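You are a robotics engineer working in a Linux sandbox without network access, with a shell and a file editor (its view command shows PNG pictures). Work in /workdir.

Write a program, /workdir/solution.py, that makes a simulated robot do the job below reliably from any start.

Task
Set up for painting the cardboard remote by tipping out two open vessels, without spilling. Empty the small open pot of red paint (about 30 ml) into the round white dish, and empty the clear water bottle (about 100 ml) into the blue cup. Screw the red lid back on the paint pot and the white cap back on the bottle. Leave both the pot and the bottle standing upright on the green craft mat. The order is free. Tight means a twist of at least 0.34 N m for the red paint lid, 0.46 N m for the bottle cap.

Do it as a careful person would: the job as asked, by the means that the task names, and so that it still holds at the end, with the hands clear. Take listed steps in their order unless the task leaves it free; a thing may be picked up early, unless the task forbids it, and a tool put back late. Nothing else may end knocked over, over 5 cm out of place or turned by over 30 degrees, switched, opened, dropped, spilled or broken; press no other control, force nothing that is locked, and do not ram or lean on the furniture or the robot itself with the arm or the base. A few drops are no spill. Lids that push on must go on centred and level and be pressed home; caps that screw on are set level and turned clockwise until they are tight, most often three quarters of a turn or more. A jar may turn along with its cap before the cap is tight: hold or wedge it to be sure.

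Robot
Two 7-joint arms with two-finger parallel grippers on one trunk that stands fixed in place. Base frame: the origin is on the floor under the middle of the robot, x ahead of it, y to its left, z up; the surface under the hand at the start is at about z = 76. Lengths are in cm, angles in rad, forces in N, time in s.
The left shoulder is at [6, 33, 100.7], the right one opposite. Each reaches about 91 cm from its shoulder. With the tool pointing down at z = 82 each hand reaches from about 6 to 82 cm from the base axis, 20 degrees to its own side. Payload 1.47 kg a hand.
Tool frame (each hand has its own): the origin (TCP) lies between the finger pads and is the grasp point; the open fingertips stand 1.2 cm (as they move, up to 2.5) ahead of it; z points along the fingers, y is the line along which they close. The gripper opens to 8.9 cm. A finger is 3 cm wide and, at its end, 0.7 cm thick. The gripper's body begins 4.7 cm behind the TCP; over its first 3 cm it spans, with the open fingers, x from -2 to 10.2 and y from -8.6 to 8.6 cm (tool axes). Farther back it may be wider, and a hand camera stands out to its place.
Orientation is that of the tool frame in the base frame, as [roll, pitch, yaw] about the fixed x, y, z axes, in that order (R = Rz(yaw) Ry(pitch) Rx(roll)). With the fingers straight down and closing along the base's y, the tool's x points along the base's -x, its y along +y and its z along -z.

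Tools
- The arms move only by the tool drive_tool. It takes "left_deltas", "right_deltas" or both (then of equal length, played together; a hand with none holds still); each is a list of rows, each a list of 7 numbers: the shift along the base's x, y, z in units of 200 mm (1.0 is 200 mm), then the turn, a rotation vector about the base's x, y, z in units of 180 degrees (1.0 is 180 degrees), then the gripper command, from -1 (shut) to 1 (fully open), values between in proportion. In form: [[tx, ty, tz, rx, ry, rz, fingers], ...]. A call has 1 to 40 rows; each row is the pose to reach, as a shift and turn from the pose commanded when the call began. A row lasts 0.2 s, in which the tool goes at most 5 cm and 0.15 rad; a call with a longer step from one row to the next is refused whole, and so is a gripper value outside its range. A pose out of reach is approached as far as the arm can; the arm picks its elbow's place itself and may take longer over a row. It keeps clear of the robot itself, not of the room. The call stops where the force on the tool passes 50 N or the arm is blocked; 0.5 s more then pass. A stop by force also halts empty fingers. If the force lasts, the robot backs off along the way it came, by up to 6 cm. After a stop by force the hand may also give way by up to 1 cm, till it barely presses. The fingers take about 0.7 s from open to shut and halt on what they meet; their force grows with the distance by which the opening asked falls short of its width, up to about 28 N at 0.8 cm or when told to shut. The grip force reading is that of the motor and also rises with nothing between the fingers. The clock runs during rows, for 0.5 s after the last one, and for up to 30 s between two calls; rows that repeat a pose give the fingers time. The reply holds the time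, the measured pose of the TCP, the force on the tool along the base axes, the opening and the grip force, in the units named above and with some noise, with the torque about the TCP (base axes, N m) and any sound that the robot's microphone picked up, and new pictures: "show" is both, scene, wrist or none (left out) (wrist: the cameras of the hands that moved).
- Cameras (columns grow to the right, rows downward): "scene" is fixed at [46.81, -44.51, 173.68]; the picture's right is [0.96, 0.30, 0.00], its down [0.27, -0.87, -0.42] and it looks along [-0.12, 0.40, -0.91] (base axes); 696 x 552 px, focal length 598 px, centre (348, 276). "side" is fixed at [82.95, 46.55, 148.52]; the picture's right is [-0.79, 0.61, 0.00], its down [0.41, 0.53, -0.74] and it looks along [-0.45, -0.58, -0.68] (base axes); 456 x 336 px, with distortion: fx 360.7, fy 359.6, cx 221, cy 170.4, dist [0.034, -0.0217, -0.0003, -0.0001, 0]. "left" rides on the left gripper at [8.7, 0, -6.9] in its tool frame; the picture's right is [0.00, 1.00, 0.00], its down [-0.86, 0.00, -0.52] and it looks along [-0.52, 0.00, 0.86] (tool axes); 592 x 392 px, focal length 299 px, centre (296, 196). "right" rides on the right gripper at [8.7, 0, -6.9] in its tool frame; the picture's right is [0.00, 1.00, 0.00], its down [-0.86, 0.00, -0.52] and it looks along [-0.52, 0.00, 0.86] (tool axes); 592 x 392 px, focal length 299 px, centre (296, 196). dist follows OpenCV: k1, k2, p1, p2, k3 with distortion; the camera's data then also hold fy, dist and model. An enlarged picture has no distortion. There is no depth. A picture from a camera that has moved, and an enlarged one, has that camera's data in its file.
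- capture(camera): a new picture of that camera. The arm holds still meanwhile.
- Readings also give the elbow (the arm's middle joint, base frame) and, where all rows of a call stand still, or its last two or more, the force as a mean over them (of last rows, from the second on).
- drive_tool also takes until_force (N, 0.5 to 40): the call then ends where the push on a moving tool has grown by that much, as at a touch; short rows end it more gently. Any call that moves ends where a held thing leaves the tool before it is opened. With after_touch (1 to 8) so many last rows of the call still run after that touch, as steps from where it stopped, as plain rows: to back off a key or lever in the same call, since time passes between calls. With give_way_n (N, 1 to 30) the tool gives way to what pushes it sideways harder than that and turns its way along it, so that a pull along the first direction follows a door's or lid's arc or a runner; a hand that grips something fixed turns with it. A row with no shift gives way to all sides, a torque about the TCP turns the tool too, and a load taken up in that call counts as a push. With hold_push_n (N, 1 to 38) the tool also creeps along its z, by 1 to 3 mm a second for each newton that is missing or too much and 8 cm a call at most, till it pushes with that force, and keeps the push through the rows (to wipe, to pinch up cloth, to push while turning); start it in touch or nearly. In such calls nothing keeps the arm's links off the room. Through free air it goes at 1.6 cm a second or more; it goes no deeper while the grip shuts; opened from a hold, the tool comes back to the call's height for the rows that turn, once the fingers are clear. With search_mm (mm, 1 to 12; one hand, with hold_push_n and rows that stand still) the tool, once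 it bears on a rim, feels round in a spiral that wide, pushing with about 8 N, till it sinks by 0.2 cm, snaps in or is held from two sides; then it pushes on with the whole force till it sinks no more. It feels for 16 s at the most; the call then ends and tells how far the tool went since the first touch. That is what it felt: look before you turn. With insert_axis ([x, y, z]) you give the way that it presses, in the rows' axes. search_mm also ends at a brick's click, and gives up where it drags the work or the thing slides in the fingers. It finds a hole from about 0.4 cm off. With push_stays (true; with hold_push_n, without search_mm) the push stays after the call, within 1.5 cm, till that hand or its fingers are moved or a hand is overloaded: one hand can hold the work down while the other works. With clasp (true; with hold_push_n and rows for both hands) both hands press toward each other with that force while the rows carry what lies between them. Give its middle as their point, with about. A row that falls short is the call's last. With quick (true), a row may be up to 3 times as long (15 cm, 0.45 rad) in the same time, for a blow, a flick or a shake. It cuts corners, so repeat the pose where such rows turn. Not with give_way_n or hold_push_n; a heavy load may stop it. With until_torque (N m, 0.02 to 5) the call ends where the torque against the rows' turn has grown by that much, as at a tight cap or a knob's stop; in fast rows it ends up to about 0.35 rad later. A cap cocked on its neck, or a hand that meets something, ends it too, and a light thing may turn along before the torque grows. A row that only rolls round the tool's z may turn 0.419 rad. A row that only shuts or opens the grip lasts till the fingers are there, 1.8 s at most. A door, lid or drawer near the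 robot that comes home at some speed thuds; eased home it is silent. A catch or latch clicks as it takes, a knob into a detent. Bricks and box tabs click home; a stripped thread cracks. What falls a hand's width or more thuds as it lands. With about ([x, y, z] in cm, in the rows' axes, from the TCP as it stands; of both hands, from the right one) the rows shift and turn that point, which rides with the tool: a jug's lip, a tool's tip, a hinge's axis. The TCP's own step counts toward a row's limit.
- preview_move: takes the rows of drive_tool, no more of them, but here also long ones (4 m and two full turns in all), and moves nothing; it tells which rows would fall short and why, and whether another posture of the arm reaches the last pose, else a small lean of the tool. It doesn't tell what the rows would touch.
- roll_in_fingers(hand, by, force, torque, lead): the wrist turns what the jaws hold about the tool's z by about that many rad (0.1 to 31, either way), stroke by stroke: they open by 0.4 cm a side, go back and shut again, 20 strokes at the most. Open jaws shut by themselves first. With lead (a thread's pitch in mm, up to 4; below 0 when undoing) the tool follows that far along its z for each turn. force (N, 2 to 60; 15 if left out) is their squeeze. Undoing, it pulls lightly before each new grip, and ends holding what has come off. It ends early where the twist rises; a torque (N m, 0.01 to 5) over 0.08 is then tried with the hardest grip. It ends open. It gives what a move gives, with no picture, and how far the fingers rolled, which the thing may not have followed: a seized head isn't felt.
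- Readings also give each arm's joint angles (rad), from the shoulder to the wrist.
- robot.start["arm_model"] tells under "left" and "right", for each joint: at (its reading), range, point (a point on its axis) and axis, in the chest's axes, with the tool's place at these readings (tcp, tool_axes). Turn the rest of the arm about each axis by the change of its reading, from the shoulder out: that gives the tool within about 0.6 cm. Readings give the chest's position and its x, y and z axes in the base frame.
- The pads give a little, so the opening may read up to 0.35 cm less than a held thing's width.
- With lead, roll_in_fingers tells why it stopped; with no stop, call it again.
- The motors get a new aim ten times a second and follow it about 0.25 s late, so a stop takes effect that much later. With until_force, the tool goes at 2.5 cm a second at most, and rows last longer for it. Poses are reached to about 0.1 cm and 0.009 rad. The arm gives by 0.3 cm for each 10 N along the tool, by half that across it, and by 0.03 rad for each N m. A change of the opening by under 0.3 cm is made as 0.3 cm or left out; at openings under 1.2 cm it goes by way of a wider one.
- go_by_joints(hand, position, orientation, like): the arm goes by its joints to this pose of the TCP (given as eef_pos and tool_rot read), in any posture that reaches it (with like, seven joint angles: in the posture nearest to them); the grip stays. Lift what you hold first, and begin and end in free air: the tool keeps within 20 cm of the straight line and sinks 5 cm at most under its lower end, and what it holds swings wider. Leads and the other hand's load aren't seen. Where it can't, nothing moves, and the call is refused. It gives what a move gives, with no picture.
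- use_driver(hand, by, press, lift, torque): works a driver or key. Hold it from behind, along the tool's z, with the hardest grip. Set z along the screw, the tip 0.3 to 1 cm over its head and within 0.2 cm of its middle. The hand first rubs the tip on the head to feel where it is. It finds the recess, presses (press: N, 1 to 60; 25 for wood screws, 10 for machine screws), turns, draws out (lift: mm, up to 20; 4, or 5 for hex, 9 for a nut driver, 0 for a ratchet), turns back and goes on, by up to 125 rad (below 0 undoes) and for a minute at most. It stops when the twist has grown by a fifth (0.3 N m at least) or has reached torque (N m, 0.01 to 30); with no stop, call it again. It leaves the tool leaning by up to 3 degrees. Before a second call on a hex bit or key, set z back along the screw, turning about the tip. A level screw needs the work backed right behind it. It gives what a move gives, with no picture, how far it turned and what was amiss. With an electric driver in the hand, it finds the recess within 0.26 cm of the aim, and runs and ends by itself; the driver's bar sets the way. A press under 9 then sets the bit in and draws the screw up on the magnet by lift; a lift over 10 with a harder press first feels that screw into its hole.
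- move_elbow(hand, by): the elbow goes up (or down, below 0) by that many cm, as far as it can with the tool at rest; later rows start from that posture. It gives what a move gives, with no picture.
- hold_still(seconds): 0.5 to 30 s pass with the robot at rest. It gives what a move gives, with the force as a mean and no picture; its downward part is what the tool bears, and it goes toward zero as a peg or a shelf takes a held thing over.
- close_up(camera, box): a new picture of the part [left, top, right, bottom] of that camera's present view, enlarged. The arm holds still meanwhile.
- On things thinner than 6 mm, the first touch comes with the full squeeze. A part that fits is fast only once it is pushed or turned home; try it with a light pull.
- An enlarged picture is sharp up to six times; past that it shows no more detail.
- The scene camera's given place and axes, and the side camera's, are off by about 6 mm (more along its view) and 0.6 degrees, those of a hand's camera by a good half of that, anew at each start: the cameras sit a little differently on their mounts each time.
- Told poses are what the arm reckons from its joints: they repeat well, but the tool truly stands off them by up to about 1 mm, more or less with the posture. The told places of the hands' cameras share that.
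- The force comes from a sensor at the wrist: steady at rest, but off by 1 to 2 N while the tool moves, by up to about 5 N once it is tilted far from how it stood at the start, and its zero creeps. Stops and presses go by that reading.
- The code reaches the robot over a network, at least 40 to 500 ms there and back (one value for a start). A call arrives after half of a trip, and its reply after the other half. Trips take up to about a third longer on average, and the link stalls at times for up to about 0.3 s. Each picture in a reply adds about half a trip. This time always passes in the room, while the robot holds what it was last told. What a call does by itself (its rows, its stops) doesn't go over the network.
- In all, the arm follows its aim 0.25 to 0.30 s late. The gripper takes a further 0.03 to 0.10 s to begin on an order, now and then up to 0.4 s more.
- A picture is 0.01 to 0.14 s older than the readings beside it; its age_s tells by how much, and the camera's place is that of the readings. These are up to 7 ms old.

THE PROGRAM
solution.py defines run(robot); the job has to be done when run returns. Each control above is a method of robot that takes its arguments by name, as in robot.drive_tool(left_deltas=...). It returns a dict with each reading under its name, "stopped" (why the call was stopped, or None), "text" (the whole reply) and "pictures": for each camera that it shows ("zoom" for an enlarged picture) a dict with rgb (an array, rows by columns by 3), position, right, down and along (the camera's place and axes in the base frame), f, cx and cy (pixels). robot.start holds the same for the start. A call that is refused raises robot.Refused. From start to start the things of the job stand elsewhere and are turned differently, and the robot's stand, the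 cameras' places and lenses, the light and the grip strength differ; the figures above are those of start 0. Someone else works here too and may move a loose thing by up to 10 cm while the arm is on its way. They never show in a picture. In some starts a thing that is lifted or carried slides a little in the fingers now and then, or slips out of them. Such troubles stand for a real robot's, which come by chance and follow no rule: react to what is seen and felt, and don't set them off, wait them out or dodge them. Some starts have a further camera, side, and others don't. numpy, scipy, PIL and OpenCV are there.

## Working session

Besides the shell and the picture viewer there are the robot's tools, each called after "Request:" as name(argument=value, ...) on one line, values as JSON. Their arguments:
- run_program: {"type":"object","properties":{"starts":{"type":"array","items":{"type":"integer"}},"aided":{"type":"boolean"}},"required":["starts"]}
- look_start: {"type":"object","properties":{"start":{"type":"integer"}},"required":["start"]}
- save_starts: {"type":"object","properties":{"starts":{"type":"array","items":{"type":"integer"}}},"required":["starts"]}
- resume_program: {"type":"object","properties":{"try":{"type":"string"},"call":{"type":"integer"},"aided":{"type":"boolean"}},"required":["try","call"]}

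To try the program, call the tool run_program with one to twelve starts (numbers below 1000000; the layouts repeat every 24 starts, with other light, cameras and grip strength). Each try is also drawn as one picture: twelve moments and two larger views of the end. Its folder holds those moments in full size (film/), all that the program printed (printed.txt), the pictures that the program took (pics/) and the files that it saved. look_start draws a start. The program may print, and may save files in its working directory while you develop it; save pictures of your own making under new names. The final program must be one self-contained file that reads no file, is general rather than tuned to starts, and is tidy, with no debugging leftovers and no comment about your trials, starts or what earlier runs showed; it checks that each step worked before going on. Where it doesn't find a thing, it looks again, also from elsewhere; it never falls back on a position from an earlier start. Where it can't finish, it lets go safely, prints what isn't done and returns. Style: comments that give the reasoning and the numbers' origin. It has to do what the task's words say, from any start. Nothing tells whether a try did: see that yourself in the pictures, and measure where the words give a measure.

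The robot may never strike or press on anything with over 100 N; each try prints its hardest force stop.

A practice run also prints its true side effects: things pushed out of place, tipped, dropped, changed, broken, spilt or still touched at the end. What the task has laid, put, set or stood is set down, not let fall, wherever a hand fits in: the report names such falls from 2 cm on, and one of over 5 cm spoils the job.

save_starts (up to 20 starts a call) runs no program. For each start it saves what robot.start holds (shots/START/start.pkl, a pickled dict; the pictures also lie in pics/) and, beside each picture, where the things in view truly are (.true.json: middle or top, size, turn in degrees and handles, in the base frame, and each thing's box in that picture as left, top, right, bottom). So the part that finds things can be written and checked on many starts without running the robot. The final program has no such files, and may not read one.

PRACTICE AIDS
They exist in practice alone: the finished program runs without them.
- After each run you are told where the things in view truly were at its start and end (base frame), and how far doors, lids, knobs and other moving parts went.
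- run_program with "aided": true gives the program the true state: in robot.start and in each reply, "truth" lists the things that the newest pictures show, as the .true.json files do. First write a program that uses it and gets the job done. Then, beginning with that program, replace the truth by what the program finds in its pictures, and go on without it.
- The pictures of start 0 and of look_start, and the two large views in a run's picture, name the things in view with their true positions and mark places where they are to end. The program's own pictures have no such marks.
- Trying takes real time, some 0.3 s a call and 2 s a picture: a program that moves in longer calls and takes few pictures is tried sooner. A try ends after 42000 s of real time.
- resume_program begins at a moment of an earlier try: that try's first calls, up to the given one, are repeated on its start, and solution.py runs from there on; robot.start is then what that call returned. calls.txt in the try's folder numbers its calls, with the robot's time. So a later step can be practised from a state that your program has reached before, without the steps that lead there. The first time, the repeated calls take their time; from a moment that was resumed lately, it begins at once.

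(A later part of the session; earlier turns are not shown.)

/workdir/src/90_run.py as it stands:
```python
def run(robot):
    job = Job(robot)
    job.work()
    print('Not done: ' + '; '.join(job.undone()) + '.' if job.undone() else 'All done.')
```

```bash
cd /workdir && ls && cat mk.sh && wc -l src/*
```

```text
an.py
base.py
build.sh
core.py
dbg.py
e1.py
e2.py
e3.py
e4.py
e5.py
e6.py
e7.py
e8.py
exp_common.py
fake.py
grid.py
kin.py
layouts.json
mk.sh
mont.py
ortho.py
ov.py
par.sh
pics
plan.py
prof.py
runs
shots
solution.py
spy.py
src
start0
study.py
t_det.py
t_hold.py
t_pour.py
tab.py
tmp
vt.py
cat src/[1-8]*.py > core.py
if [ -n "$1" ]; then cat core.py spy.py $1 > solution.py; else cat core.py src/90_run.py > solution.py; fi
  178 src/10_head.py
  212 src/20_vision.py
  190 src/30_rig.py
  167 src/40_scene.py
  250 src/50_plan.py
  304 src/60_job.py
    4 src/90_run.py
 1305 total
```

```bash
cd /workdir && cat src/10_head.py src/20_vision.py
```

```text
"""Empty the paint pot and the water bottle, close them tight and stand them on the craft mat.

Each vessel is taken from the side by the hand on its own side, tipped out and stood on the mat.
That hand then fetches the cap from above, sets it on and screws it down, and the other hand
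holds the vessel against the final twist. Lengths are in cm, angles in rad, forces in N.

A pose is written as a key: [x, y, z, heading, pitch, roll]. The fingers point toward `heading`
and `pitch` below the level; at roll 0 the hand's camera is on top. Keys can be interpolated
through more than half a turn, which rotation matrices cannot.
"""
from collections import namedtuple

import cv2
import numpy as np
from scipy import ndimage
from scipy.spatial.transform import Rotation

DEG = np.pi / 180
DOWN = np.pi / 2              # pitch of a hand that points straight down
UP = np.array([0.0, 0.0, 1.0])
TABLE = 76.0
MAT = 0.3                     # the mat's thickness
OPEN = 8.89                   # the fingers' widest gap
SIDE = {'left': 1, 'right': -1}
OTHER = {'left': 'right', 'right': 'left'}


class Trouble(Exception):
    """A step did not work; the robot has to look again before it goes on."""


# ---------------------------------------------------------------------------------------------
# Geometry

def unit(v):
    return v / np.linalg.norm(v, axis=-1, keepdims=True)


def wrapped(angle):
    return (angle + np.pi) % (2 * np.pi) - np.pi


def frames(keys):
    """The tool's axes, as the columns of a matrix, for any array of keys."""
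    heading, pitch, roll = keys[..., 3], keys[..., 4], keys[..., 5, None]
    level = np.stack([np.cos(heading), np.sin(heading), 0 * heading], -1)
    z = level * np.cos(pitch)[..., None] - UP * np.sin(pitch)[..., None]
    x = level * np.sin(pitch)[..., None] + UP * np.cos(pitch)[..., None]
    y = np.cross(z, x)
    return np.stack([np.cos(roll) * x + np.sin(roll) * y,
                     np.cos(roll) * y - np.sin(roll) * x, z], -1)


def moved(keys, back=0.0, up=0.0, turn=0.0, z=None):
    """Keys drawn back along the fingers, raised (or put at height z) and turned anticlockwise."""
    keys = np.array(keys, float)
    keys[..., :3] -= back * frames(keys)[..., 2]
    keys[..., 2] = keys[..., 2] + up if z is None else z
    keys[..., 3] += turn
    return keys


def route(start, *legs):
    """Batches of paths from `start` on; each leg is (end, number of samples)."""
    parts = []
    for end, count in legs:
        a, b = np.atleast_2d(start)[:, None], np.atleast_2d(end)[:, None]
        parts.append(a + (b - a) * np.arange(1, count + 1)[:, None] / count)
        start = end
    paths = max(len(part) for part in parts)
    return np.concatenate([np.broadcast_to(p, (paths, *p.shape[1:])) for p in parts], 1)


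def pairs(a, b):
    """Every element of a with every element of b, as two arrays of equal length."""
    return np.repeat(a, len(b), 0), np.concatenate([b] * len(a))


# ---------------------------------------------------------------------------------------------
# The arms

def fingertip(gap):
    """How far the fingertips stand ahead of the TCP: 1.2 when open, 2.5 when shut."""
    return np.interp(gap, [0, 3.8, 5.5, 7.3, OPEN], [2.5, 2.43, 2.2, 1.8, 1.2])


def hand_balls(gap):
    """Balls (x, y, z, radius; tool frame) that cover a hand, sized from its pictures."""
    half, tip = gap / 2, fingertip(gap)
    balls = [(8.7, 0, -6.9, 2.0), (5.5, 0, -9, 1.0),                            # camera, bracket
             (0, 0, -6.9, 2.3), (0, 0, -17.5, 4.0), (0, 0, -21, 4.3), (0, 0, -25, 4.8)]
    for s in (-1, 1):
        for x in (-1, 1):                                                       # fingers
            balls += [(x, s * (half + 0.35), tip - 0.5, 0.6), (x, s * (half + 0.6), tip - 2, 0.7),
                      (0.6 * x, s * (half + 0.9), tip - 4, 1.1)]
        balls += [(0, s * (5.3 + gap / 4), -5.8, 1.3), (0, s * 3.3, -6.9, 2.3),  # knuckles
                  (0, s * 2.3, -10.5, 3.2), (0, s * 1.5, -14, 4.0), (0, s * 4.7, -16.7, 1.3),
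                  (-5.6, s * 0.8, -7.9, 1.3), (-5.6, s * 0.8, -9.8, 1.3)]       # box underneath
    return np.array(balls)


class Arm:
    """Kinematics and bulk of one arm, for whole batches of postures at once."""

    LEVER = 20.0              # cm that weigh as much as one rad in a pose error

    def __init__(self, start, hand):
        model = start['arm_model'][hand]
        axes, chest = np.array(start['chest axes']), np.array(start['chest position'])
        self.at = np.array(model['at'])
        self.low, self.high = np.array(model['range']).T
        self.points = np.array(model['point']) @ axes + chest
        self.axes = unit(np.array(model['axis']) @ axes)
        self.tcp = np.array(model['tcp']) @ axes + chest
        self.tool = Rotation.from_matrix((np.array(model['tool_axes']) @ axes).T).as_matrix()
        shoulder, upper, elbow, wrist = self.points[[0, 2, 3, 4]]
        back = self.axes[4] * np.sign(self.axes[4] @ (elbow - wrist))
        across, hinge = self.axes[5] * SIDE[hand], self.axes[3] * SIDE[hand]
        self.bulk = [                                        # (link, middle, radius)
            (1, 0.7 * shoulder + 0.3 * upper, 7), (2, 0.35 * shoulder + 0.65 * upper, 6),
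            (2, upper, 6), (2, elbow, 6.5), (3, elbow + 6 * hinge, 6),
            (3, wrist + 33 * back + 3 * hinge, 6), (3, wrist + 27 * back, 5.2),
            (4, wrist + 21 * back, 5), (4, wrist + 15 * back + 3 * across, 4.5),
            (4, wrist + 10 * back + 6.5 * across, 3.8), (4, wrist + 5 * back + 8 * across, 3.8),
            (4, wrist + 7.2 * across, 5), (4, wrist + 3.5 * across, 4.8), (5, wrist, 5.2)]

    def forward(self, q):
        """TCP, tool axes, Jacobian and the links' transforms at the joint angles q."""
        turn, shift = np.broadcast_to(np.eye(3), (len(q), 3, 3)), np.zeros((len(q), 3))
        links, axes, points = [], [], []
        for axis, point, angle in zip(self.axes, self.points, (q - self.at).T[..., None, None]):
            axes.append(turn @ axis)
            points.append(turn @ point + shift)
            skew = np.cross(np.eye(3), axis)
            turn = turn @ (np.eye(3) + np.sin(angle) * skew + (1 - np.cos(angle)) * (skew @ skew))
            shift = points[-1] - turn @ point
            links.append((turn, shift))
        tcp, axes, points = turn @ self.tcp + shift, np.stack(axes, 1), np.stack(points, 1)
        jacobian = np.concatenate([np.cross(axes, tcp[:, None] - points) / self.LEVER, axes], 2)
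        return tcp, turn @ self.tool, jacobian.swapaxes(1, 2), links

    def solve(self, q, keys, steps=40):
        """Damped least squares from q toward the keys, the way drive_tool moves the joints."""
        q, wanted = np.broadcast_to(q, (len(keys), 7)), frames(keys)
        for _ in range(steps):
            tcp, tool, jac, _ = self.forward(q)
            error = np.hstack([(keys[:, :3] - tcp) / self.LEVER,
                               Rotation.from_matrix(wanted @ tool.swapaxes(1, 2)).as_rotvec()])
            damped = jac @ jac.swapaxes(1, 2) + 1e-3 * np.eye(6)
            step = (jac.swapaxes(1, 2) @ np.linalg.solve(damped, error[..., None]))[..., 0]
            step /= np.maximum(1, np.abs(step).max(1, keepdims=True) / 0.4)
            q = np.clip(q + step, self.low, self.high)
        return q, np.linalg.norm(error, axis=1)

    def follow(self, q, paths):
        """The postures along each path, and its worst pose error."""
        postures, worst = [], 0
        for keys in paths.swapaxes(0, 1):
            q, error = self.solve(q, keys, 4)
            postures.append(q)
            worst = np.maximum(worst, error)
        return np.stack(postures, 1), worst

    def balls(self, q, on_tool):
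        """Middles and radii of the links' balls, followed by those that ride on the tool."""
        tcp, tool, _, links = self.forward(q)
        own = np.stack([links[i][0] @ middle + links[i][1] for i, middle, _ in self.bulk], 1)
        return (np.concatenate([own, tcp[:, None] + on_tool[:, :3] @ tool.swapaxes(1, 2)], 1),
                np.concatenate([[radius for *_, radius in self.bulk], on_tool[:, 3]]))

    def ease(self, q):
        """1 for a posture well away from joint limits and singularities, 0 at one."""
        jac = self.forward(q)[2]
        agility = np.sqrt(np.abs(np.linalg.eigvalsh(jac @ jac.swapaxes(1, 2))[:, 0]))
        slack = np.minimum(q - self.low, self.high - q).min(1)
        return np.minimum(1, np.minimum(slack / 0.25, agility / 0.2))


# ---------------------------------------------------------------------------------------------
# Seeing

# All six things are round, so their outlines are `arcs` (radius, height, span) and a `wall`, a
# profile of (radius, height). Spans count from the direction away from the camera. `colour` has to
# show on the arcs `tints`. `usual` is the fit of a thing in plain view, lowest for the lettered
# pot and the clear bottle. The sizes are the things' own.
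ALL, FAR, NEAR = (-np.pi, np.pi), (-1.5, 1.5), (np.pi - 1.3, np.pi + 1.3)
Shape = namedtuple('Shape', 'radius height arcs wall colour tints usual')
POT_WALL = [(2.6, 0.3), (2.6, 3.5)]
BOTTLE_WALL = [(3.2, 0.3), (3.2, 7.5), (2.8, 10), (1.7, 14)]
SHAPES = {
    'cup': Shape(4.0, 8.5, [(3.9, 8.5, ALL), (3.3, 0, NEAR)], [(3.3, 0.3), (3.95, 8)],
                 'blue', [(3.8, 7.3, FAR), (3.9, 8.2, NEAR)], 0.55),
    'dish': Shape(4.25, 3.0, [(3.95, 3, ALL), (4.2, 3, ALL)], [],
                  'pale', [(4.05, 3, ALL)], 0.55),
    'pot': Shape(2.6, 5.4, [(1.84, 5.4, ALL), (2.1, 5.4, FAR), (2.1, 4.5, NEAR), (2.6, 0, NEAR)],
                 POT_WALL, 'red', [(2.4, 4.2, NEAR)], 0.33),
    'lid': Shape(2.35, 1.2, [(2.35, 1.2, FAR), (2.35, 0, NEAR)], [],
                 'red', [(1.7, 1.2, ALL)], 0.75),
    'bottle': Shape(3.2, 16.8, [(1.85, 14.8, ALL), (1.6, 16.8, ALL), (3.2, 0, NEAR)],
                    BOTTLE_WALL, 'pale', [(1.8, 14.8, NEAR)], 0.38),
    'cap': Shape(1.9, 1.6, [(1.85, 1.6, ALL), (1.9, 0, NEAR)], [],
                 'pale', [(1.2, 1.6, ALL)], 0.62),
    'shut pot': Shape(2.6, 5.8, [(2.35, 5.8, FAR), (2.6, 3.7, NEAR), (2.6, 0, NEAR)],
                      POT_WALL, 'red', [(1.7, 5.8, ALL)], 0.45),
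    'shut bottle': Shape(3.2, 17.15, [(1.85, 17.1, ALL), (1.95, 14.8, NEAR), (3.2, 0, NEAR)],
                         BOTTLE_WALL, 'pale', [(1.2, 17.1, ALL)], 0.33),
}
# The crisp arcs by which a close-up places a thing to a tenth of a millimetre.
RIMS = {'pot': [(1.84, 5.4, ALL), (2.11, 5.4, FAR)],
        'lid': [(2.345, 1.2, FAR), (2.36, 0, NEAR)],
        'bottle': [(1.95, 14.9, FAR), (1.95, 14.7, NEAR)],
        'cap': [(1.87, 1.6, ALL)]}

CELL = 0.4                    # the step of the grid on which things are sought, over the reach
GRID = np.stack(np.meshgrid(np.arange(16, 86, CELL), np.arange(-64, 56, CELL), indexing='ij'), -1)


def lookup(chart, xy):
    """The values of a chart over GRID at the places xy."""
    index = np.clip(np.rint((xy - GRID[0, 0]) / CELL), 0, np.array(chart.shape) - 1).astype(int)
    return chart[index[..., 0], index[..., 1]]


def at_height(xy, z):
    return np.concatenate([xy, np.broadcast_to(z, xy.shape[:-1])[..., None]], -1)


def arc_points(arcs, spacing=0.3):
    """Points on arcs and their tangents; x points away from the camera, z up."""
    rows = []
    for radius, height, (first, last) in arcs:
        a = np.arange(first + spacing / 2, last, spacing)
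        rows.append(np.stack([radius * np.cos(a), radius * np.sin(a), height + 0 * a,
                              -np.sin(a), np.cos(a), 0 * a], 1))
    return np.vstack(rows)


def outline(shape):
    rows = list(arc_points(shape.arcs))
    for (r0, h0), (r1, h1) in zip(shape.wall, shape.wall[1:]):
        slope = (r1 - r0) / (h1 - h0)
        rows += [(0, s * (r0 + slope * (h - h0)), h, 0, s * slope, 1)
                 for h in np.arange(h0, h1, 0.8) for s in (-1, 1)]
    return np.array(rows)


class View:
    """One picture, with its edges, its colours and the part that the robot does not hide."""

    def __init__(self, picture, white=None, fixed=False):
        self.picture, self.fixed = picture, fixed
        self.eye = np.array(picture['position'], float)
        self.axes = np.array([picture['right'], picture['down'], picture['along']], float)
        self.log = np.log(cv2.GaussianBlur(picture['rgb'].astype(np.float32), (0, 0), 0.7) + 15)
        self.clear = np.ones(self.log.shape[:2], np.float32)
        if white is not None:
            self.log -= white

    def project(self, points):
        p = self.picture
        x, y, depth = np.moveaxis((points - self.eye) @ self.axes.T, -1, 0)
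        x, y = np.clip(np.array([x, y]) / np.maximum(depth, 1e-3), -2, 2)
        if 'dist' in p:       # the tangential terms move a point by less than a pixel
            k1, k2, _, _, k3 = p['dist']
            r2 = np.minimum(x * x + y * y, 1)
            x, y = np.array([x, y]) * (1 + r2 * (k1 + r2 * (k2 + r2 * k3)))
        return np.stack([p['cx'] + p['f'] * x, p['cy'] + p.get('fy', p['f']) * y], -1) - 0.5

    @staticmethod
    def sample(layer, pixels):
        """A layer at a two-dimensional array of pixels; 0 outside the picture."""
        return cv2.remap(layer, pixels.astype(np.float32), None, cv2.INTER_LINEAR)

    def hide_balls(self, middles, radii):
        depths = (middles - self.eye) @ self.axes[2]
        for pixel, depth, radius in zip(self.project(middles), depths, radii):
            if depth > radius:
                size = int(self.picture['f'] * (radius + 0.5) / depth)
                cv2.circle(self.clear, tuple(int(c) for c in pixel), size, 0, -1)

    def hide_solid(self, corners):
        cv2.fillConvexPoly(self.clear, cv2.convexHull(self.project(corners).astype(np.int32)), 0)

    def colour(self, name):
        """How surely each pixel has that colour (0 to 1), measured against the white table."""
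        r, g, b = np.moveaxis(self.log, -1, 0)
        chroma = self.log.max(-1) - self.log.min(-1)
        margin = {'red': np.minimum(r - g, r - b) - 0.35, 'blue': b - r - 0.25,
                  'green': np.minimum(g - r - 0.2, g - b),
                  'pale': np.minimum(0.25 - chroma, g + 0.65)}[name]
        return np.clip(0.5 + margin / 0.2, 0, 1)

    def edges(self):
        """Each pixel's edge direction as a doubled angle, so that its sign does not matter.

        The length saturates from about 1.5 % of contrast a pixel on: the faint outline of a clear
        bottle then counts nearly as much as a strong one, while grain does not. Dividing by the
        surroundings' contrast too plays down soft shadows and busy patterns.
        """
        gx, gy = cv2.Sobel(self.log, -1, 1, 0) / 8, cv2.Sobel(self.log, -1, 0, 1) / 8
        power = (gx * gx + gy * gy).mean(-1)
        power = 0.5 * power + 1.2 * cv2.GaussianBlur(power, (0, 0), 3.5) + 0.015 ** 2
        return np.dstack([(gy * gy - gx * gx).mean(-1) / power, -2 * (gx * gy).mean(-1) / power])

    def match(self, shape, feet):
        """For a thing standing at each of `feet`: how well it fits (1 is usual), how much shows."""
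        away = unit((feet - self.eye) * [1, 1, 0] + 1e-6)
        across = np.cross(UP, away)
        layer = np.dstack([self.edges(), self.colour(shape.colour), self.clear])
        layer *= self.clear[..., None]

        def pixels(x, y, z):
            return self.project(feet + x * away + y * across + z * UP)

        rows = outline(shape)
        fit = seen = tint = 0
        for row in rows:
            here = pixels(*row[:3])
            tx, ty = np.moveaxis(unit(pixels(*(row[:3] + 0.05 * row[3:])) - here + 1e-9), -1, 0)
            found = self.sample(layer, here)
            fit = fit + found[..., 0] * (tx * tx - ty * ty) + found[..., 1] * 2 * tx * ty
            seen = seen + found[..., 3]
        for row in arc_points(shape.tints, 0.6):
            tint = tint + self.sample(layer, pixels(*row[:3]))[..., 2:]
        tint = np.minimum(1, 0.15 + 1.3 * (tint[..., 0] + 0.1) / (tint[..., 1] + 0.2))
        return tint * fit / (seen + 1) / shape.usual, seen / len(rows)

    def fit_rims(self, name, foot, reach=1.2, growth=0.08):
        """Lay a thing's rims on the edges, within `reach` of `foot` and `growth` of their size.

        Returns the foot, the apparent size (over 1: nearer than thought) and the fit (0 to 1).
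        """
        away = unit((foot - self.eye) * [1, 1, 0])
        rows = arc_points(RIMS[name], 0.07)
        radii = np.hypot(rows[:, 0], rows[:, 1])
        spokes = (rows[:, :1] * away + rows[:, 1:2] * np.cross(UP, away)) / radii[:, None]
        along = np.arange(0, 4.4, 0.01)
        pixels = self.project(foot + rows[:, None, 2:3] * UP + along[:, None] * spokes[:, None])
        profile = self.sample(self.log, pixels)
        inside = self.sample(cv2.erode(self.clear, np.ones((15, 15)), borderValue=0), pixels)
        best = np.array([0.0, 0.0, 1.0])
        for span, scales, step, blur in ((reach, growth, 0.05, 4), (0.07, 0.025, 0.007, 2.5)):
            edge = np.linalg.norm(ndimage.gaussian_filter1d(profile, blur, 1, 1), axis=-1) * inside
            edge /= ndimage.maximum_filter1d(edge, 41, 1) + 0.004
            steps = np.arange(-span, span + step / 2, step)
            tries = best + np.stack(np.meshgrid(steps, steps, np.arange(-scales, scales, step / 2)),
                                    -1).reshape(-1, 3)
            fit = 0
            for spoke, radius, strength in zip(spokes, radii, edge):
                outward, aside = tries[:, :2] @ spoke[:2], tries[:, :2] @ [-spoke[1], spoke[0]]
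                crossing = outward + np.sqrt(np.maximum((radius * tries[:, 2]) ** 2 - aside ** 2, 0))
                fit = fit + np.interp(crossing, along, strength) / len(rows)
            best = tries[np.argmax(fit)]
        return foot + best * [1, 1, 0], best[2], fit.max()


def evidence(views, shape, feet):
    """How well all views together bear out a thing standing at each of `feet`.

    A view counts by the part of the outline that it shows. The cameras' mounts are off, which
    at the table makes about 1.2 cm for the fixed ones and 0.4 cm for those on the hands, so each
    view may take its best fit from that far round.
    """
    total, weight = 0, 0.3
    for view in views:
        fit, seen = view.match(shape, feet)
        share = seen ** 2 * (0.5 if view.fixed else 1)
        total = total + share * ndimage.maximum_filter(fit * (seen > 0.35), 7 if view.fixed else 3)
        weight = weight + share
    return total / weight


def pinpoint(views, shape, foot):
    """A found thing's place by the hands' cameras, and its weight; nearer views weigh more."""
    steps = np.arange(-0.8, 0.81, 0.1)
    feet = foot + at_height(np.stack(np.meshgrid(steps, steps), -1), 0.0)
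    total, weight = foot * 1e-7, 1e-7
    for view in views:
        if not view.fixed:
            fit, seen = view.match(shape, feet)
            best = np.unravel_index(np.argmax(fit * seen), fit.shape)
            share = (max(fit[best] * seen[best] - 0.4, 0) / np.linalg.norm(foot - view.eye)) ** 2
            total, weight = total + share * feet[best], weight + share
    return total[:2] / weight, weight


def peak(fit, xy):
    return xy[np.unravel_index(np.argmax(ndimage.uniform_filter(fit, 3) + fit), fit.shape)]
```

```bash
cd /workdir && cat src/30_rig.py src/40_scene.py
```

```text
# ---------------------------------------------------------------------------------------------
# Moving

# A thing in a hand: where its foot is in the tool frame, and the pitch at which it is upright.
Load = namedtuple('Load', 'name foot pitch')
HIGH = 112.0                  # hands swing at this height: 19 cm over the bottle's mouth
# Balls (height, radius) that cover what a hand carries.
BULK = {'bottle': [(2.3, 3.9), (5.5, 3.3), (8, 3.3), (10, 3.3), (12.5, 2.5), (15.7, 1.9)],
        'pot': [(1.8, 3.1), (3.9, 2.6)], 'lid': [(1.2, 2.4)], 'cap': [(1.2, 2.0)]}


def upright_axis(pitch):
    """The vertical in the frame of a tool at that pitch."""
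    return np.array([np.cos(pitch), 0, -np.sin(pitch)])


def gripped(name, height, ahead, pitch):
    """The load of a hand that has a thing at that height, its axis `ahead` of the TCP."""
    return Load(name, ahead * UP - height * upright_axis(pitch), pitch)


def load_balls(load):
    return np.array([[*(load.foot + height * upright_axis(load.pitch)), radius]
                     for height, radius in BULK[load.name]])


def laden_hand(load):
    return np.vstack([hand_balls(2 * SHAPES[load.name].radius), load_balls(load)])


def standing(load, foot, headings):
    """The keys, one a heading, at which the load stands upright with its foot at `foot`."""
    keys = np.zeros((*np.shape(headings), 6))
    keys[..., 3], keys[..., 4] = headings, load.pitch
    keys[..., :3] = foot - frames(keys) @ load.foot
    return keys


class Hand:
    """One arm and its gripper. Every move is checked, and raises Trouble where it failed."""

    def __init__(self, link, name):
        self.link, self.name = link, name
        self.arm = Arm(link.start, name)
        self.aim = self.position, self.tool
        self.key = np.array([*self.position, np.arctan2(self.tool[1, 0], self.tool[0, 0]), DOWN, 0])
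        self.order = 1.0
        self.load = None
        self.around = False                  # whether a thing may be between the fingers
        # At rest the hand is over its own side; at this pitch its camera looks nearly straight down.
        self.home = np.array([40, 37 * SIDE[name], HIGH + 2, 0, 68 * DEG, 0])
        self.q_home = self.arm.solve(np.array([0, 0, 0, 1.7, 0, 1.3, 0]), self.home[None])[0][0]

    def reading(self, what):
        return np.array(self.link.now[f'{self.name}_{what}'], float)

    position = property(lambda self: self.reading('eef_pos'))
    tool = property(lambda self: Rotation.from_euler('xyz', self.reading('tool_rot')).as_matrix())
    q = property(lambda self: self.reading('joint angles'))
    gap = property(lambda self: float(self.reading('finger_gap')))

    def balls(self):
        on_tool = laden_hand(self.load) if self.load else hand_balls(self.gap)
        middles, radii = self.arm.balls(self.q[None], on_tool)
        return middles[0], radii

    def drive(self, *keys, step=3.5, turn=0.13, **options):
        """Go through the keys, `step` cm and `turn` rad a row. True if an asked-for stop ended it."""
        path, last = [], self.key
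        for key in keys:
            rows = max(np.linalg.norm(key[:3] - last[:3]) / step, np.abs(key - last)[3:].sum() / turn)
            path.extend(route(last, (key, int(rows) + 1))[0])
            last = key
        for first in range(0, len(path), 40):
            if self._play(np.array(path[first:first + 40]), options):
                return True
        return False

    def _play(self, keys, options):
        """One call of drive_tool. Rows count from the pose last commanded, which `aim` tracks."""
        position, tool = self.aim
        turns = Rotation.from_matrix(frames(keys) @ tool.T).as_rotvec()
        rows = np.column_stack([(keys[:, :3] - position) / 20, turns / np.pi,
                                np.full(len(keys), self.order)])
        stopped = self.link.call('drive_tool', **{f'{self.name}_deltas': rows.tolist()}, **options)
        way = np.vstack([self.key, keys])
        way = route(way[:-1], (way[1:], 10)).reshape(-1, 6)
        twist = Rotation.from_matrix(frames(way) @ self.tool.T).magnitude()
        miss = np.hypot(np.linalg.norm(way[:, :3] - self.position, axis=1), 10 * twist)
        if stopped or miss[-1] > 0.2 or 'hold_push_n' in options:
            self.key = np.array([*self.position, *way[np.argmin(miss), 3:]])
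            self.aim = self.position, self.tool
        else:
            # The joints' play scatters the pose by 0.3 mm about the aim, so it is heeded in part.
            self.key = keys[-1]
            self.aim = 0.7 * keys[-1, :3] + 0.3 * self.position, self.tool
        if self.load and ('left the tool' in stopped or self.gap < SHAPES[self.load.name].radius):
            lost, self.load = self.load.name, None
            raise Trouble(f'the {lost} slipped out of the {self.name} hand')
        if 'asked' in stopped:
            return True
        if stopped or miss[-1] > 2:
            raise Trouble(f'the {self.name} hand did not get through: {stopped or "it fell short"}')
        return False

    def fingers(self, gap):
        self.order = float(np.clip(2 * gap / OPEN - 1, -1, 1))
        self.link.call('drive_tool', **{f'{self.name}_deltas': [[0] * 6 + [self.order]]})

    def grasp(self, load):
        """Shut on a thing. The gap tells if it is there: the bottle tapers and gives by 0.7 cm."""
        self.around = True
        self.fingers(0)
        if not -1.1 < self.gap - 2 * SHAPES[load.name].radius < 0.4:
            raise Trouble(f'the {self.name} hand shut to {self.gap} cm, not on the {load.name}')
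        self.load = load

    def release(self, gap=OPEN):
        self.load = None
        self.fingers(gap)

    def feel(self, times=1):
        """Force and torque at rest, as a mean."""
        felt = []
        for _ in range(times):
            self.link.call('hold_still', seconds=0.5)
            felt.append([self.reading('contact_force'), self.reading('torque')])
        return np.mean(felt, 0)

    def set_down(self, key):
        """Lower the load till it stands, which is expected at `key` but felt for from 2 cm on."""
        if self.key[2] > key[2] + 2:
            self.drive(moved(key, up=2), step=2)
        if not self.drive(moved(key, up=-1), step=0.2, until_force=4):
            raise Trouble(f'the {self.load.name} found nothing to stand on')

    def swing(self, key, q):
        """Change to the posture q, in free air."""
        self.link.call('go_by_joints', hand=self.name, position=key[:3].tolist(), like=q.tolist(),
                       orientation=Rotation.from_matrix(frames(key)).as_euler('xyz').tolist())
        self.key, self.aim = np.array([*self.position, *key[3:]]), (self.position, self.tool)
        if np.linalg.norm(self.position - key[:3]) > 1:
            raise Trouble(f'the {self.name} arm did not finish its swing')

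    def rise(self):
        """Go straight up; far out the arm lacks the length for that, so it then draws in."""
        if self.key[2] < HIGH - 1:
            top = moved(self.key, z=HIGH)
            out = top[:2] - self.arm.points[0, :2]
            if self.key[4] > 60 * DEG:
                top[:2] -= unit(out) * max(0, np.linalg.norm(out) - 55)
            self.drive(moved(self.key, z=max(self.key[2], 99)), top)

    def go_home(self):
        if np.abs(self.key - self.home).max() > 0.5:
            self.rise()
            self.swing(self.home, self.q_home)

    def let_go(self):
        """Open the fingers; a level hand then draws back from between the things."""
        if self.key[4] > 60 * DEG:
            self.release(self.gap + 1.6)
        else:
            self.release()
            self.drive(moved(self.key, back=BACK, up=0.2), step=2)
        self.around = False

    def withdraw(self):
        if self.around:
            self.let_go()
        self.go_home()
        if self.order < 1:
            self.release()


class Link:
    """The robot, with its newest readings."""

    def __init__(self, robot):
        self.robot, self.start, self.now = robot, robot.start, robot.start

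    def call(self, control, **arguments):
        """Run a control; returns why it stopped, or an empty text."""
        try:
            self.now = getattr(self.robot, control)(**arguments)
        except self.robot.Refused as refusal:
            raise Trouble(f'{control} was refused: {refusal}') from refusal
        return self.now['stopped'] or ''


# ---------------------------------------------------------------------------------------------
# What stands where

class Scene:
    """The places of the six things, the mat and the clutter, kept up to date by looking."""

    FOUND = 0.6               # things fit about 1; shadows and clutter stay under about 0.5

    def __init__(self, link, hands):
        self.link, self.hands = link, hands
        self.shapes = {name: SHAPES[name] for name in ('cup', 'dish', 'pot', 'lid', 'bottle', 'cap')}
        self.places, self.weights = {}, {}
        self.mat = self.clutter = None       # charts: the way to the mat's edge, and to clutter
        self.white = {}
        for camera, picture in link.start['pictures'].items():
            # Most of what lies before the robot is bare table, which gives each camera's white.
            view = self.view(camera, picture)
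            pixels = view.project(at_height(GRID[30:100, 40:240], TABLE))
            shown = view.sample(view.clear, pixels) > 0.99
            self.white[camera] = np.median(view.sample(view.log, pixels)[shown], 0)

    def view(self, camera, picture=None):
        picture = picture or self.link.robot.capture(camera=camera)['pictures'][camera]
        view = View(picture, self.white.get(camera), camera not in self.hands)
        for hand in self.hands.values():
            if hand.name != camera:
                view.hide_balls(*hand.balls())
                continue
            tip = fingertip(hand.gap) + 0.2
            for s in (-1, 1):
                finger = [(x, s * (hand.gap / 2 + y), z) for x in (-1.7, 1.7)
                          for y, z in ((-0.2, tip), (1, tip), (-0.2, -4), (3, -4))]
                view.hide_solid(hand.position + np.array(finger) @ hand.tool.T)
            if hand.load:
                balls = load_balls(hand.load)
                view.hide_balls(hand.position + balls[:, :3] @ hand.tool.T, balls[:, 3] - 0.5)
        return view

    def close_up(self, hand, name, foot):
        """An enlarged picture, by that hand, of the rims of a thing that stands at `foot`."""
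        eye, axes = hand.position + hand.tool @ [8.7, 0, -6.9], hand.tool.T
        down, along = np.array([[-0.857, 0, -0.516], [-0.516, 0, 0.857]]) @ axes
        wide = View(dict(self.link.start['pictures'][hand.name],
                         position=eye, right=axes[1], down=down, along=along))
        pixels = wide.project(foot + arc_points([(3.6, RIMS[name][0][1], ALL)])[:, :3])
        size = wide.clear.shape[::-1]
        box = [*np.clip(pixels.min(0), 0, np.subtract(size, 100)), *np.clip(pixels.max(0), 100, size)]
        reply = self.link.robot.close_up(camera=hand.name, box=[int(edge) for edge in box])
        return View(reply['pictures']['zoom'], self.white[hand.name])

    def on_floor(self, xy):
        """Places in space for places on the table, or on the mat where that lies."""
        return at_height(xy, TABLE + MAT * (lookup(self.mat, xy) > 0))

    def foot(self, name):
        return self.on_floor(self.places[name])

    def on_mat(self, name):
        return lookup(self.mat, self.places[name]) > self.shapes[name].radius

    def put(self, name, xy):
        """Note where a hand left a thing; that weighs as much as a good view from 20 cm."""
        self.places[name], self.weights[name] = np.array(xy[:2]), 1e-3

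    def loose(self):
        held = [hand.load.name for hand in self.hands.values() if hand.load]
        return [name for name in self.shapes if name not in held]

    def posts(self, *without):
        """The standing things as upright cylinders: x, y, radius, top."""
        return [(*self.places[name], self.shapes[name].radius,
                 self.foot(name)[2] + self.shapes[name].height)
                for name in self.loose() if name in self.places and name not in without]

    def survey(self):
        """Look the table over with both hands; for what is missing, again from other places."""
        views = []
        for stations in ([(36, 10, 0), (53, 14, 0)], [(34, 26, -1.2), (50, 44, -1.2), (44, 0, 1.2)]):
            for hand in self.hands.values():
                for x, y, heading in stations:
                    side = SIDE[hand.name]
                    hand.drive(np.array([x, y * side, HIGH, heading * side, hand.home[4], 0]))
                    views.append(self.view(hand.name))
                hand.drive(hand.home)
            views += [self.view(camera) for camera in self.white]
            self.chart_mat(views)
            self.find_all(views)
            if len(self.places) == len(self.shapes):
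                break
        self.chart_clutter(views)

    def mean_chart(self, views, layer, height):
        """A layer of each view laid onto the table: the mean over the views that show a place."""
        total, weight = 0, 0.01
        for view in views:
            pixels = view.project(at_height(GRID, TABLE + height))
            shown = view.sample(view.clear, pixels) * (0.3 if view.fixed else 1)
            total, weight = total + shown * view.sample(layer(view), pixels), weight + shown
        return total / weight

    def chart_mat(self, views):
        """The mat is the hull of the largest green patch; that fills in glare and what stands on it."""
        green = self.mean_chart(
            views, lambda view: cv2.morphologyEx(view.colour('green'), cv2.MORPH_CLOSE, np.ones((5, 5))),
            MAT) > 0.45
        patches, _ = cv2.findContours(ndimage.binary_opening(green, iterations=2).astype(np.uint8),
                                      cv2.RETR_EXTERNAL, cv2.CHAIN_APPROX_SIMPLE)
        mat = np.zeros(green.shape, np.uint8)
        if patches:
            cv2.fillConvexPoly(mat, cv2.convexHull(max(patches, key=cv2.contourArea)), 1)
        self.mat = CELL * ndimage.distance_transform_edt(np.pad(mat, 1))[1:-1, 1:-1]

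    def chart_clutter(self, views):
        """Clutter is whatever is not pale from any side, other than the mat and the six things."""
        clutter = self.mean_chart(views, lambda view: 1 - view.colour('pale'), 1.5) > 0.8
        clutter &= ~ndimage.binary_dilation(self.mat > 0, iterations=4)
        clutter &= GRID[..., 0] > 30         # nearer than that, floor and the robot's stand show
        for x, y, radius, _ in self.posts():
            clutter &= np.linalg.norm(GRID - [x, y], axis=-1) > radius + 3
        clutter = ndimage.binary_opening(clutter, iterations=2)
        clutter[-1, -1] = True
        self.clutter = CELL * ndimage.distance_transform_edt(~clutter)

    def find_all(self, views):
        """Place the surest thing first; no other can then stand where it does."""
        fits = {name: evidence(views, shape, self.on_floor(GRID)) for name, shape in self.shapes.items()}
        self.places = {}
        while fits:
            name = max(fits, key=lambda thing: fits[thing].max())
            fit = fits.pop(name)
            if fit.max() > self.FOUND:
                foot = self.on_floor(peak(fit, GRID))
                self.places[name], self.weights[name] = pinpoint(views, self.shapes[name], foot)
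                for other in fits:
                    fits[other] *= self.apart(other, GRID, [name])

    def apart(self, name, xy, others):
        """Where, among xy, the thing would not overlap those others."""
        radius = self.shapes[name].radius
        return np.all([np.linalg.norm(xy - self.places[other], axis=-1)
                       > radius + self.shapes[other].radius - 1 for other in others], 0)

    def changed(self, wanted):
        """Look from where the hands are. True if a thing was moved; `wanted` has to be in sight."""
        views = [self.view(camera) for camera in self.white]
        steps = np.arange(-12.4, 12.5, CELL)                 # things are moved by up to 10 cm
        around = np.stack(np.meshgrid(steps, steps, indexing='ij'), -1)
        known = [name for name in self.loose() if name in self.places]
        changed = False
        for name in known:
            xy = self.places[name] + around
            fit = evidence(views, self.shapes[name], self.on_floor(xy))
            here = fit[np.linalg.norm(around, axis=-1) < 1].max()
            fit *= self.apart(name, xy, [other for other in known if other != name])
            if fit.max() > max(self.FOUND, 1.3 * here):
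                foot = self.on_floor(peak(fit, xy))
                self.places[name], self.weights[name] = pinpoint(views, self.shapes[name], foot)
                changed = True
            elif name == wanted and here < 0.35:
                raise Trouble(f'the {name} is not where it was')
            else:
                place, weight = pinpoint(views, self.shapes[name], self.foot(name))
                self.weights[name] += weight
                self.places[name] += (place - self.places[name]) * weight / self.weights[name]
        return changed
```

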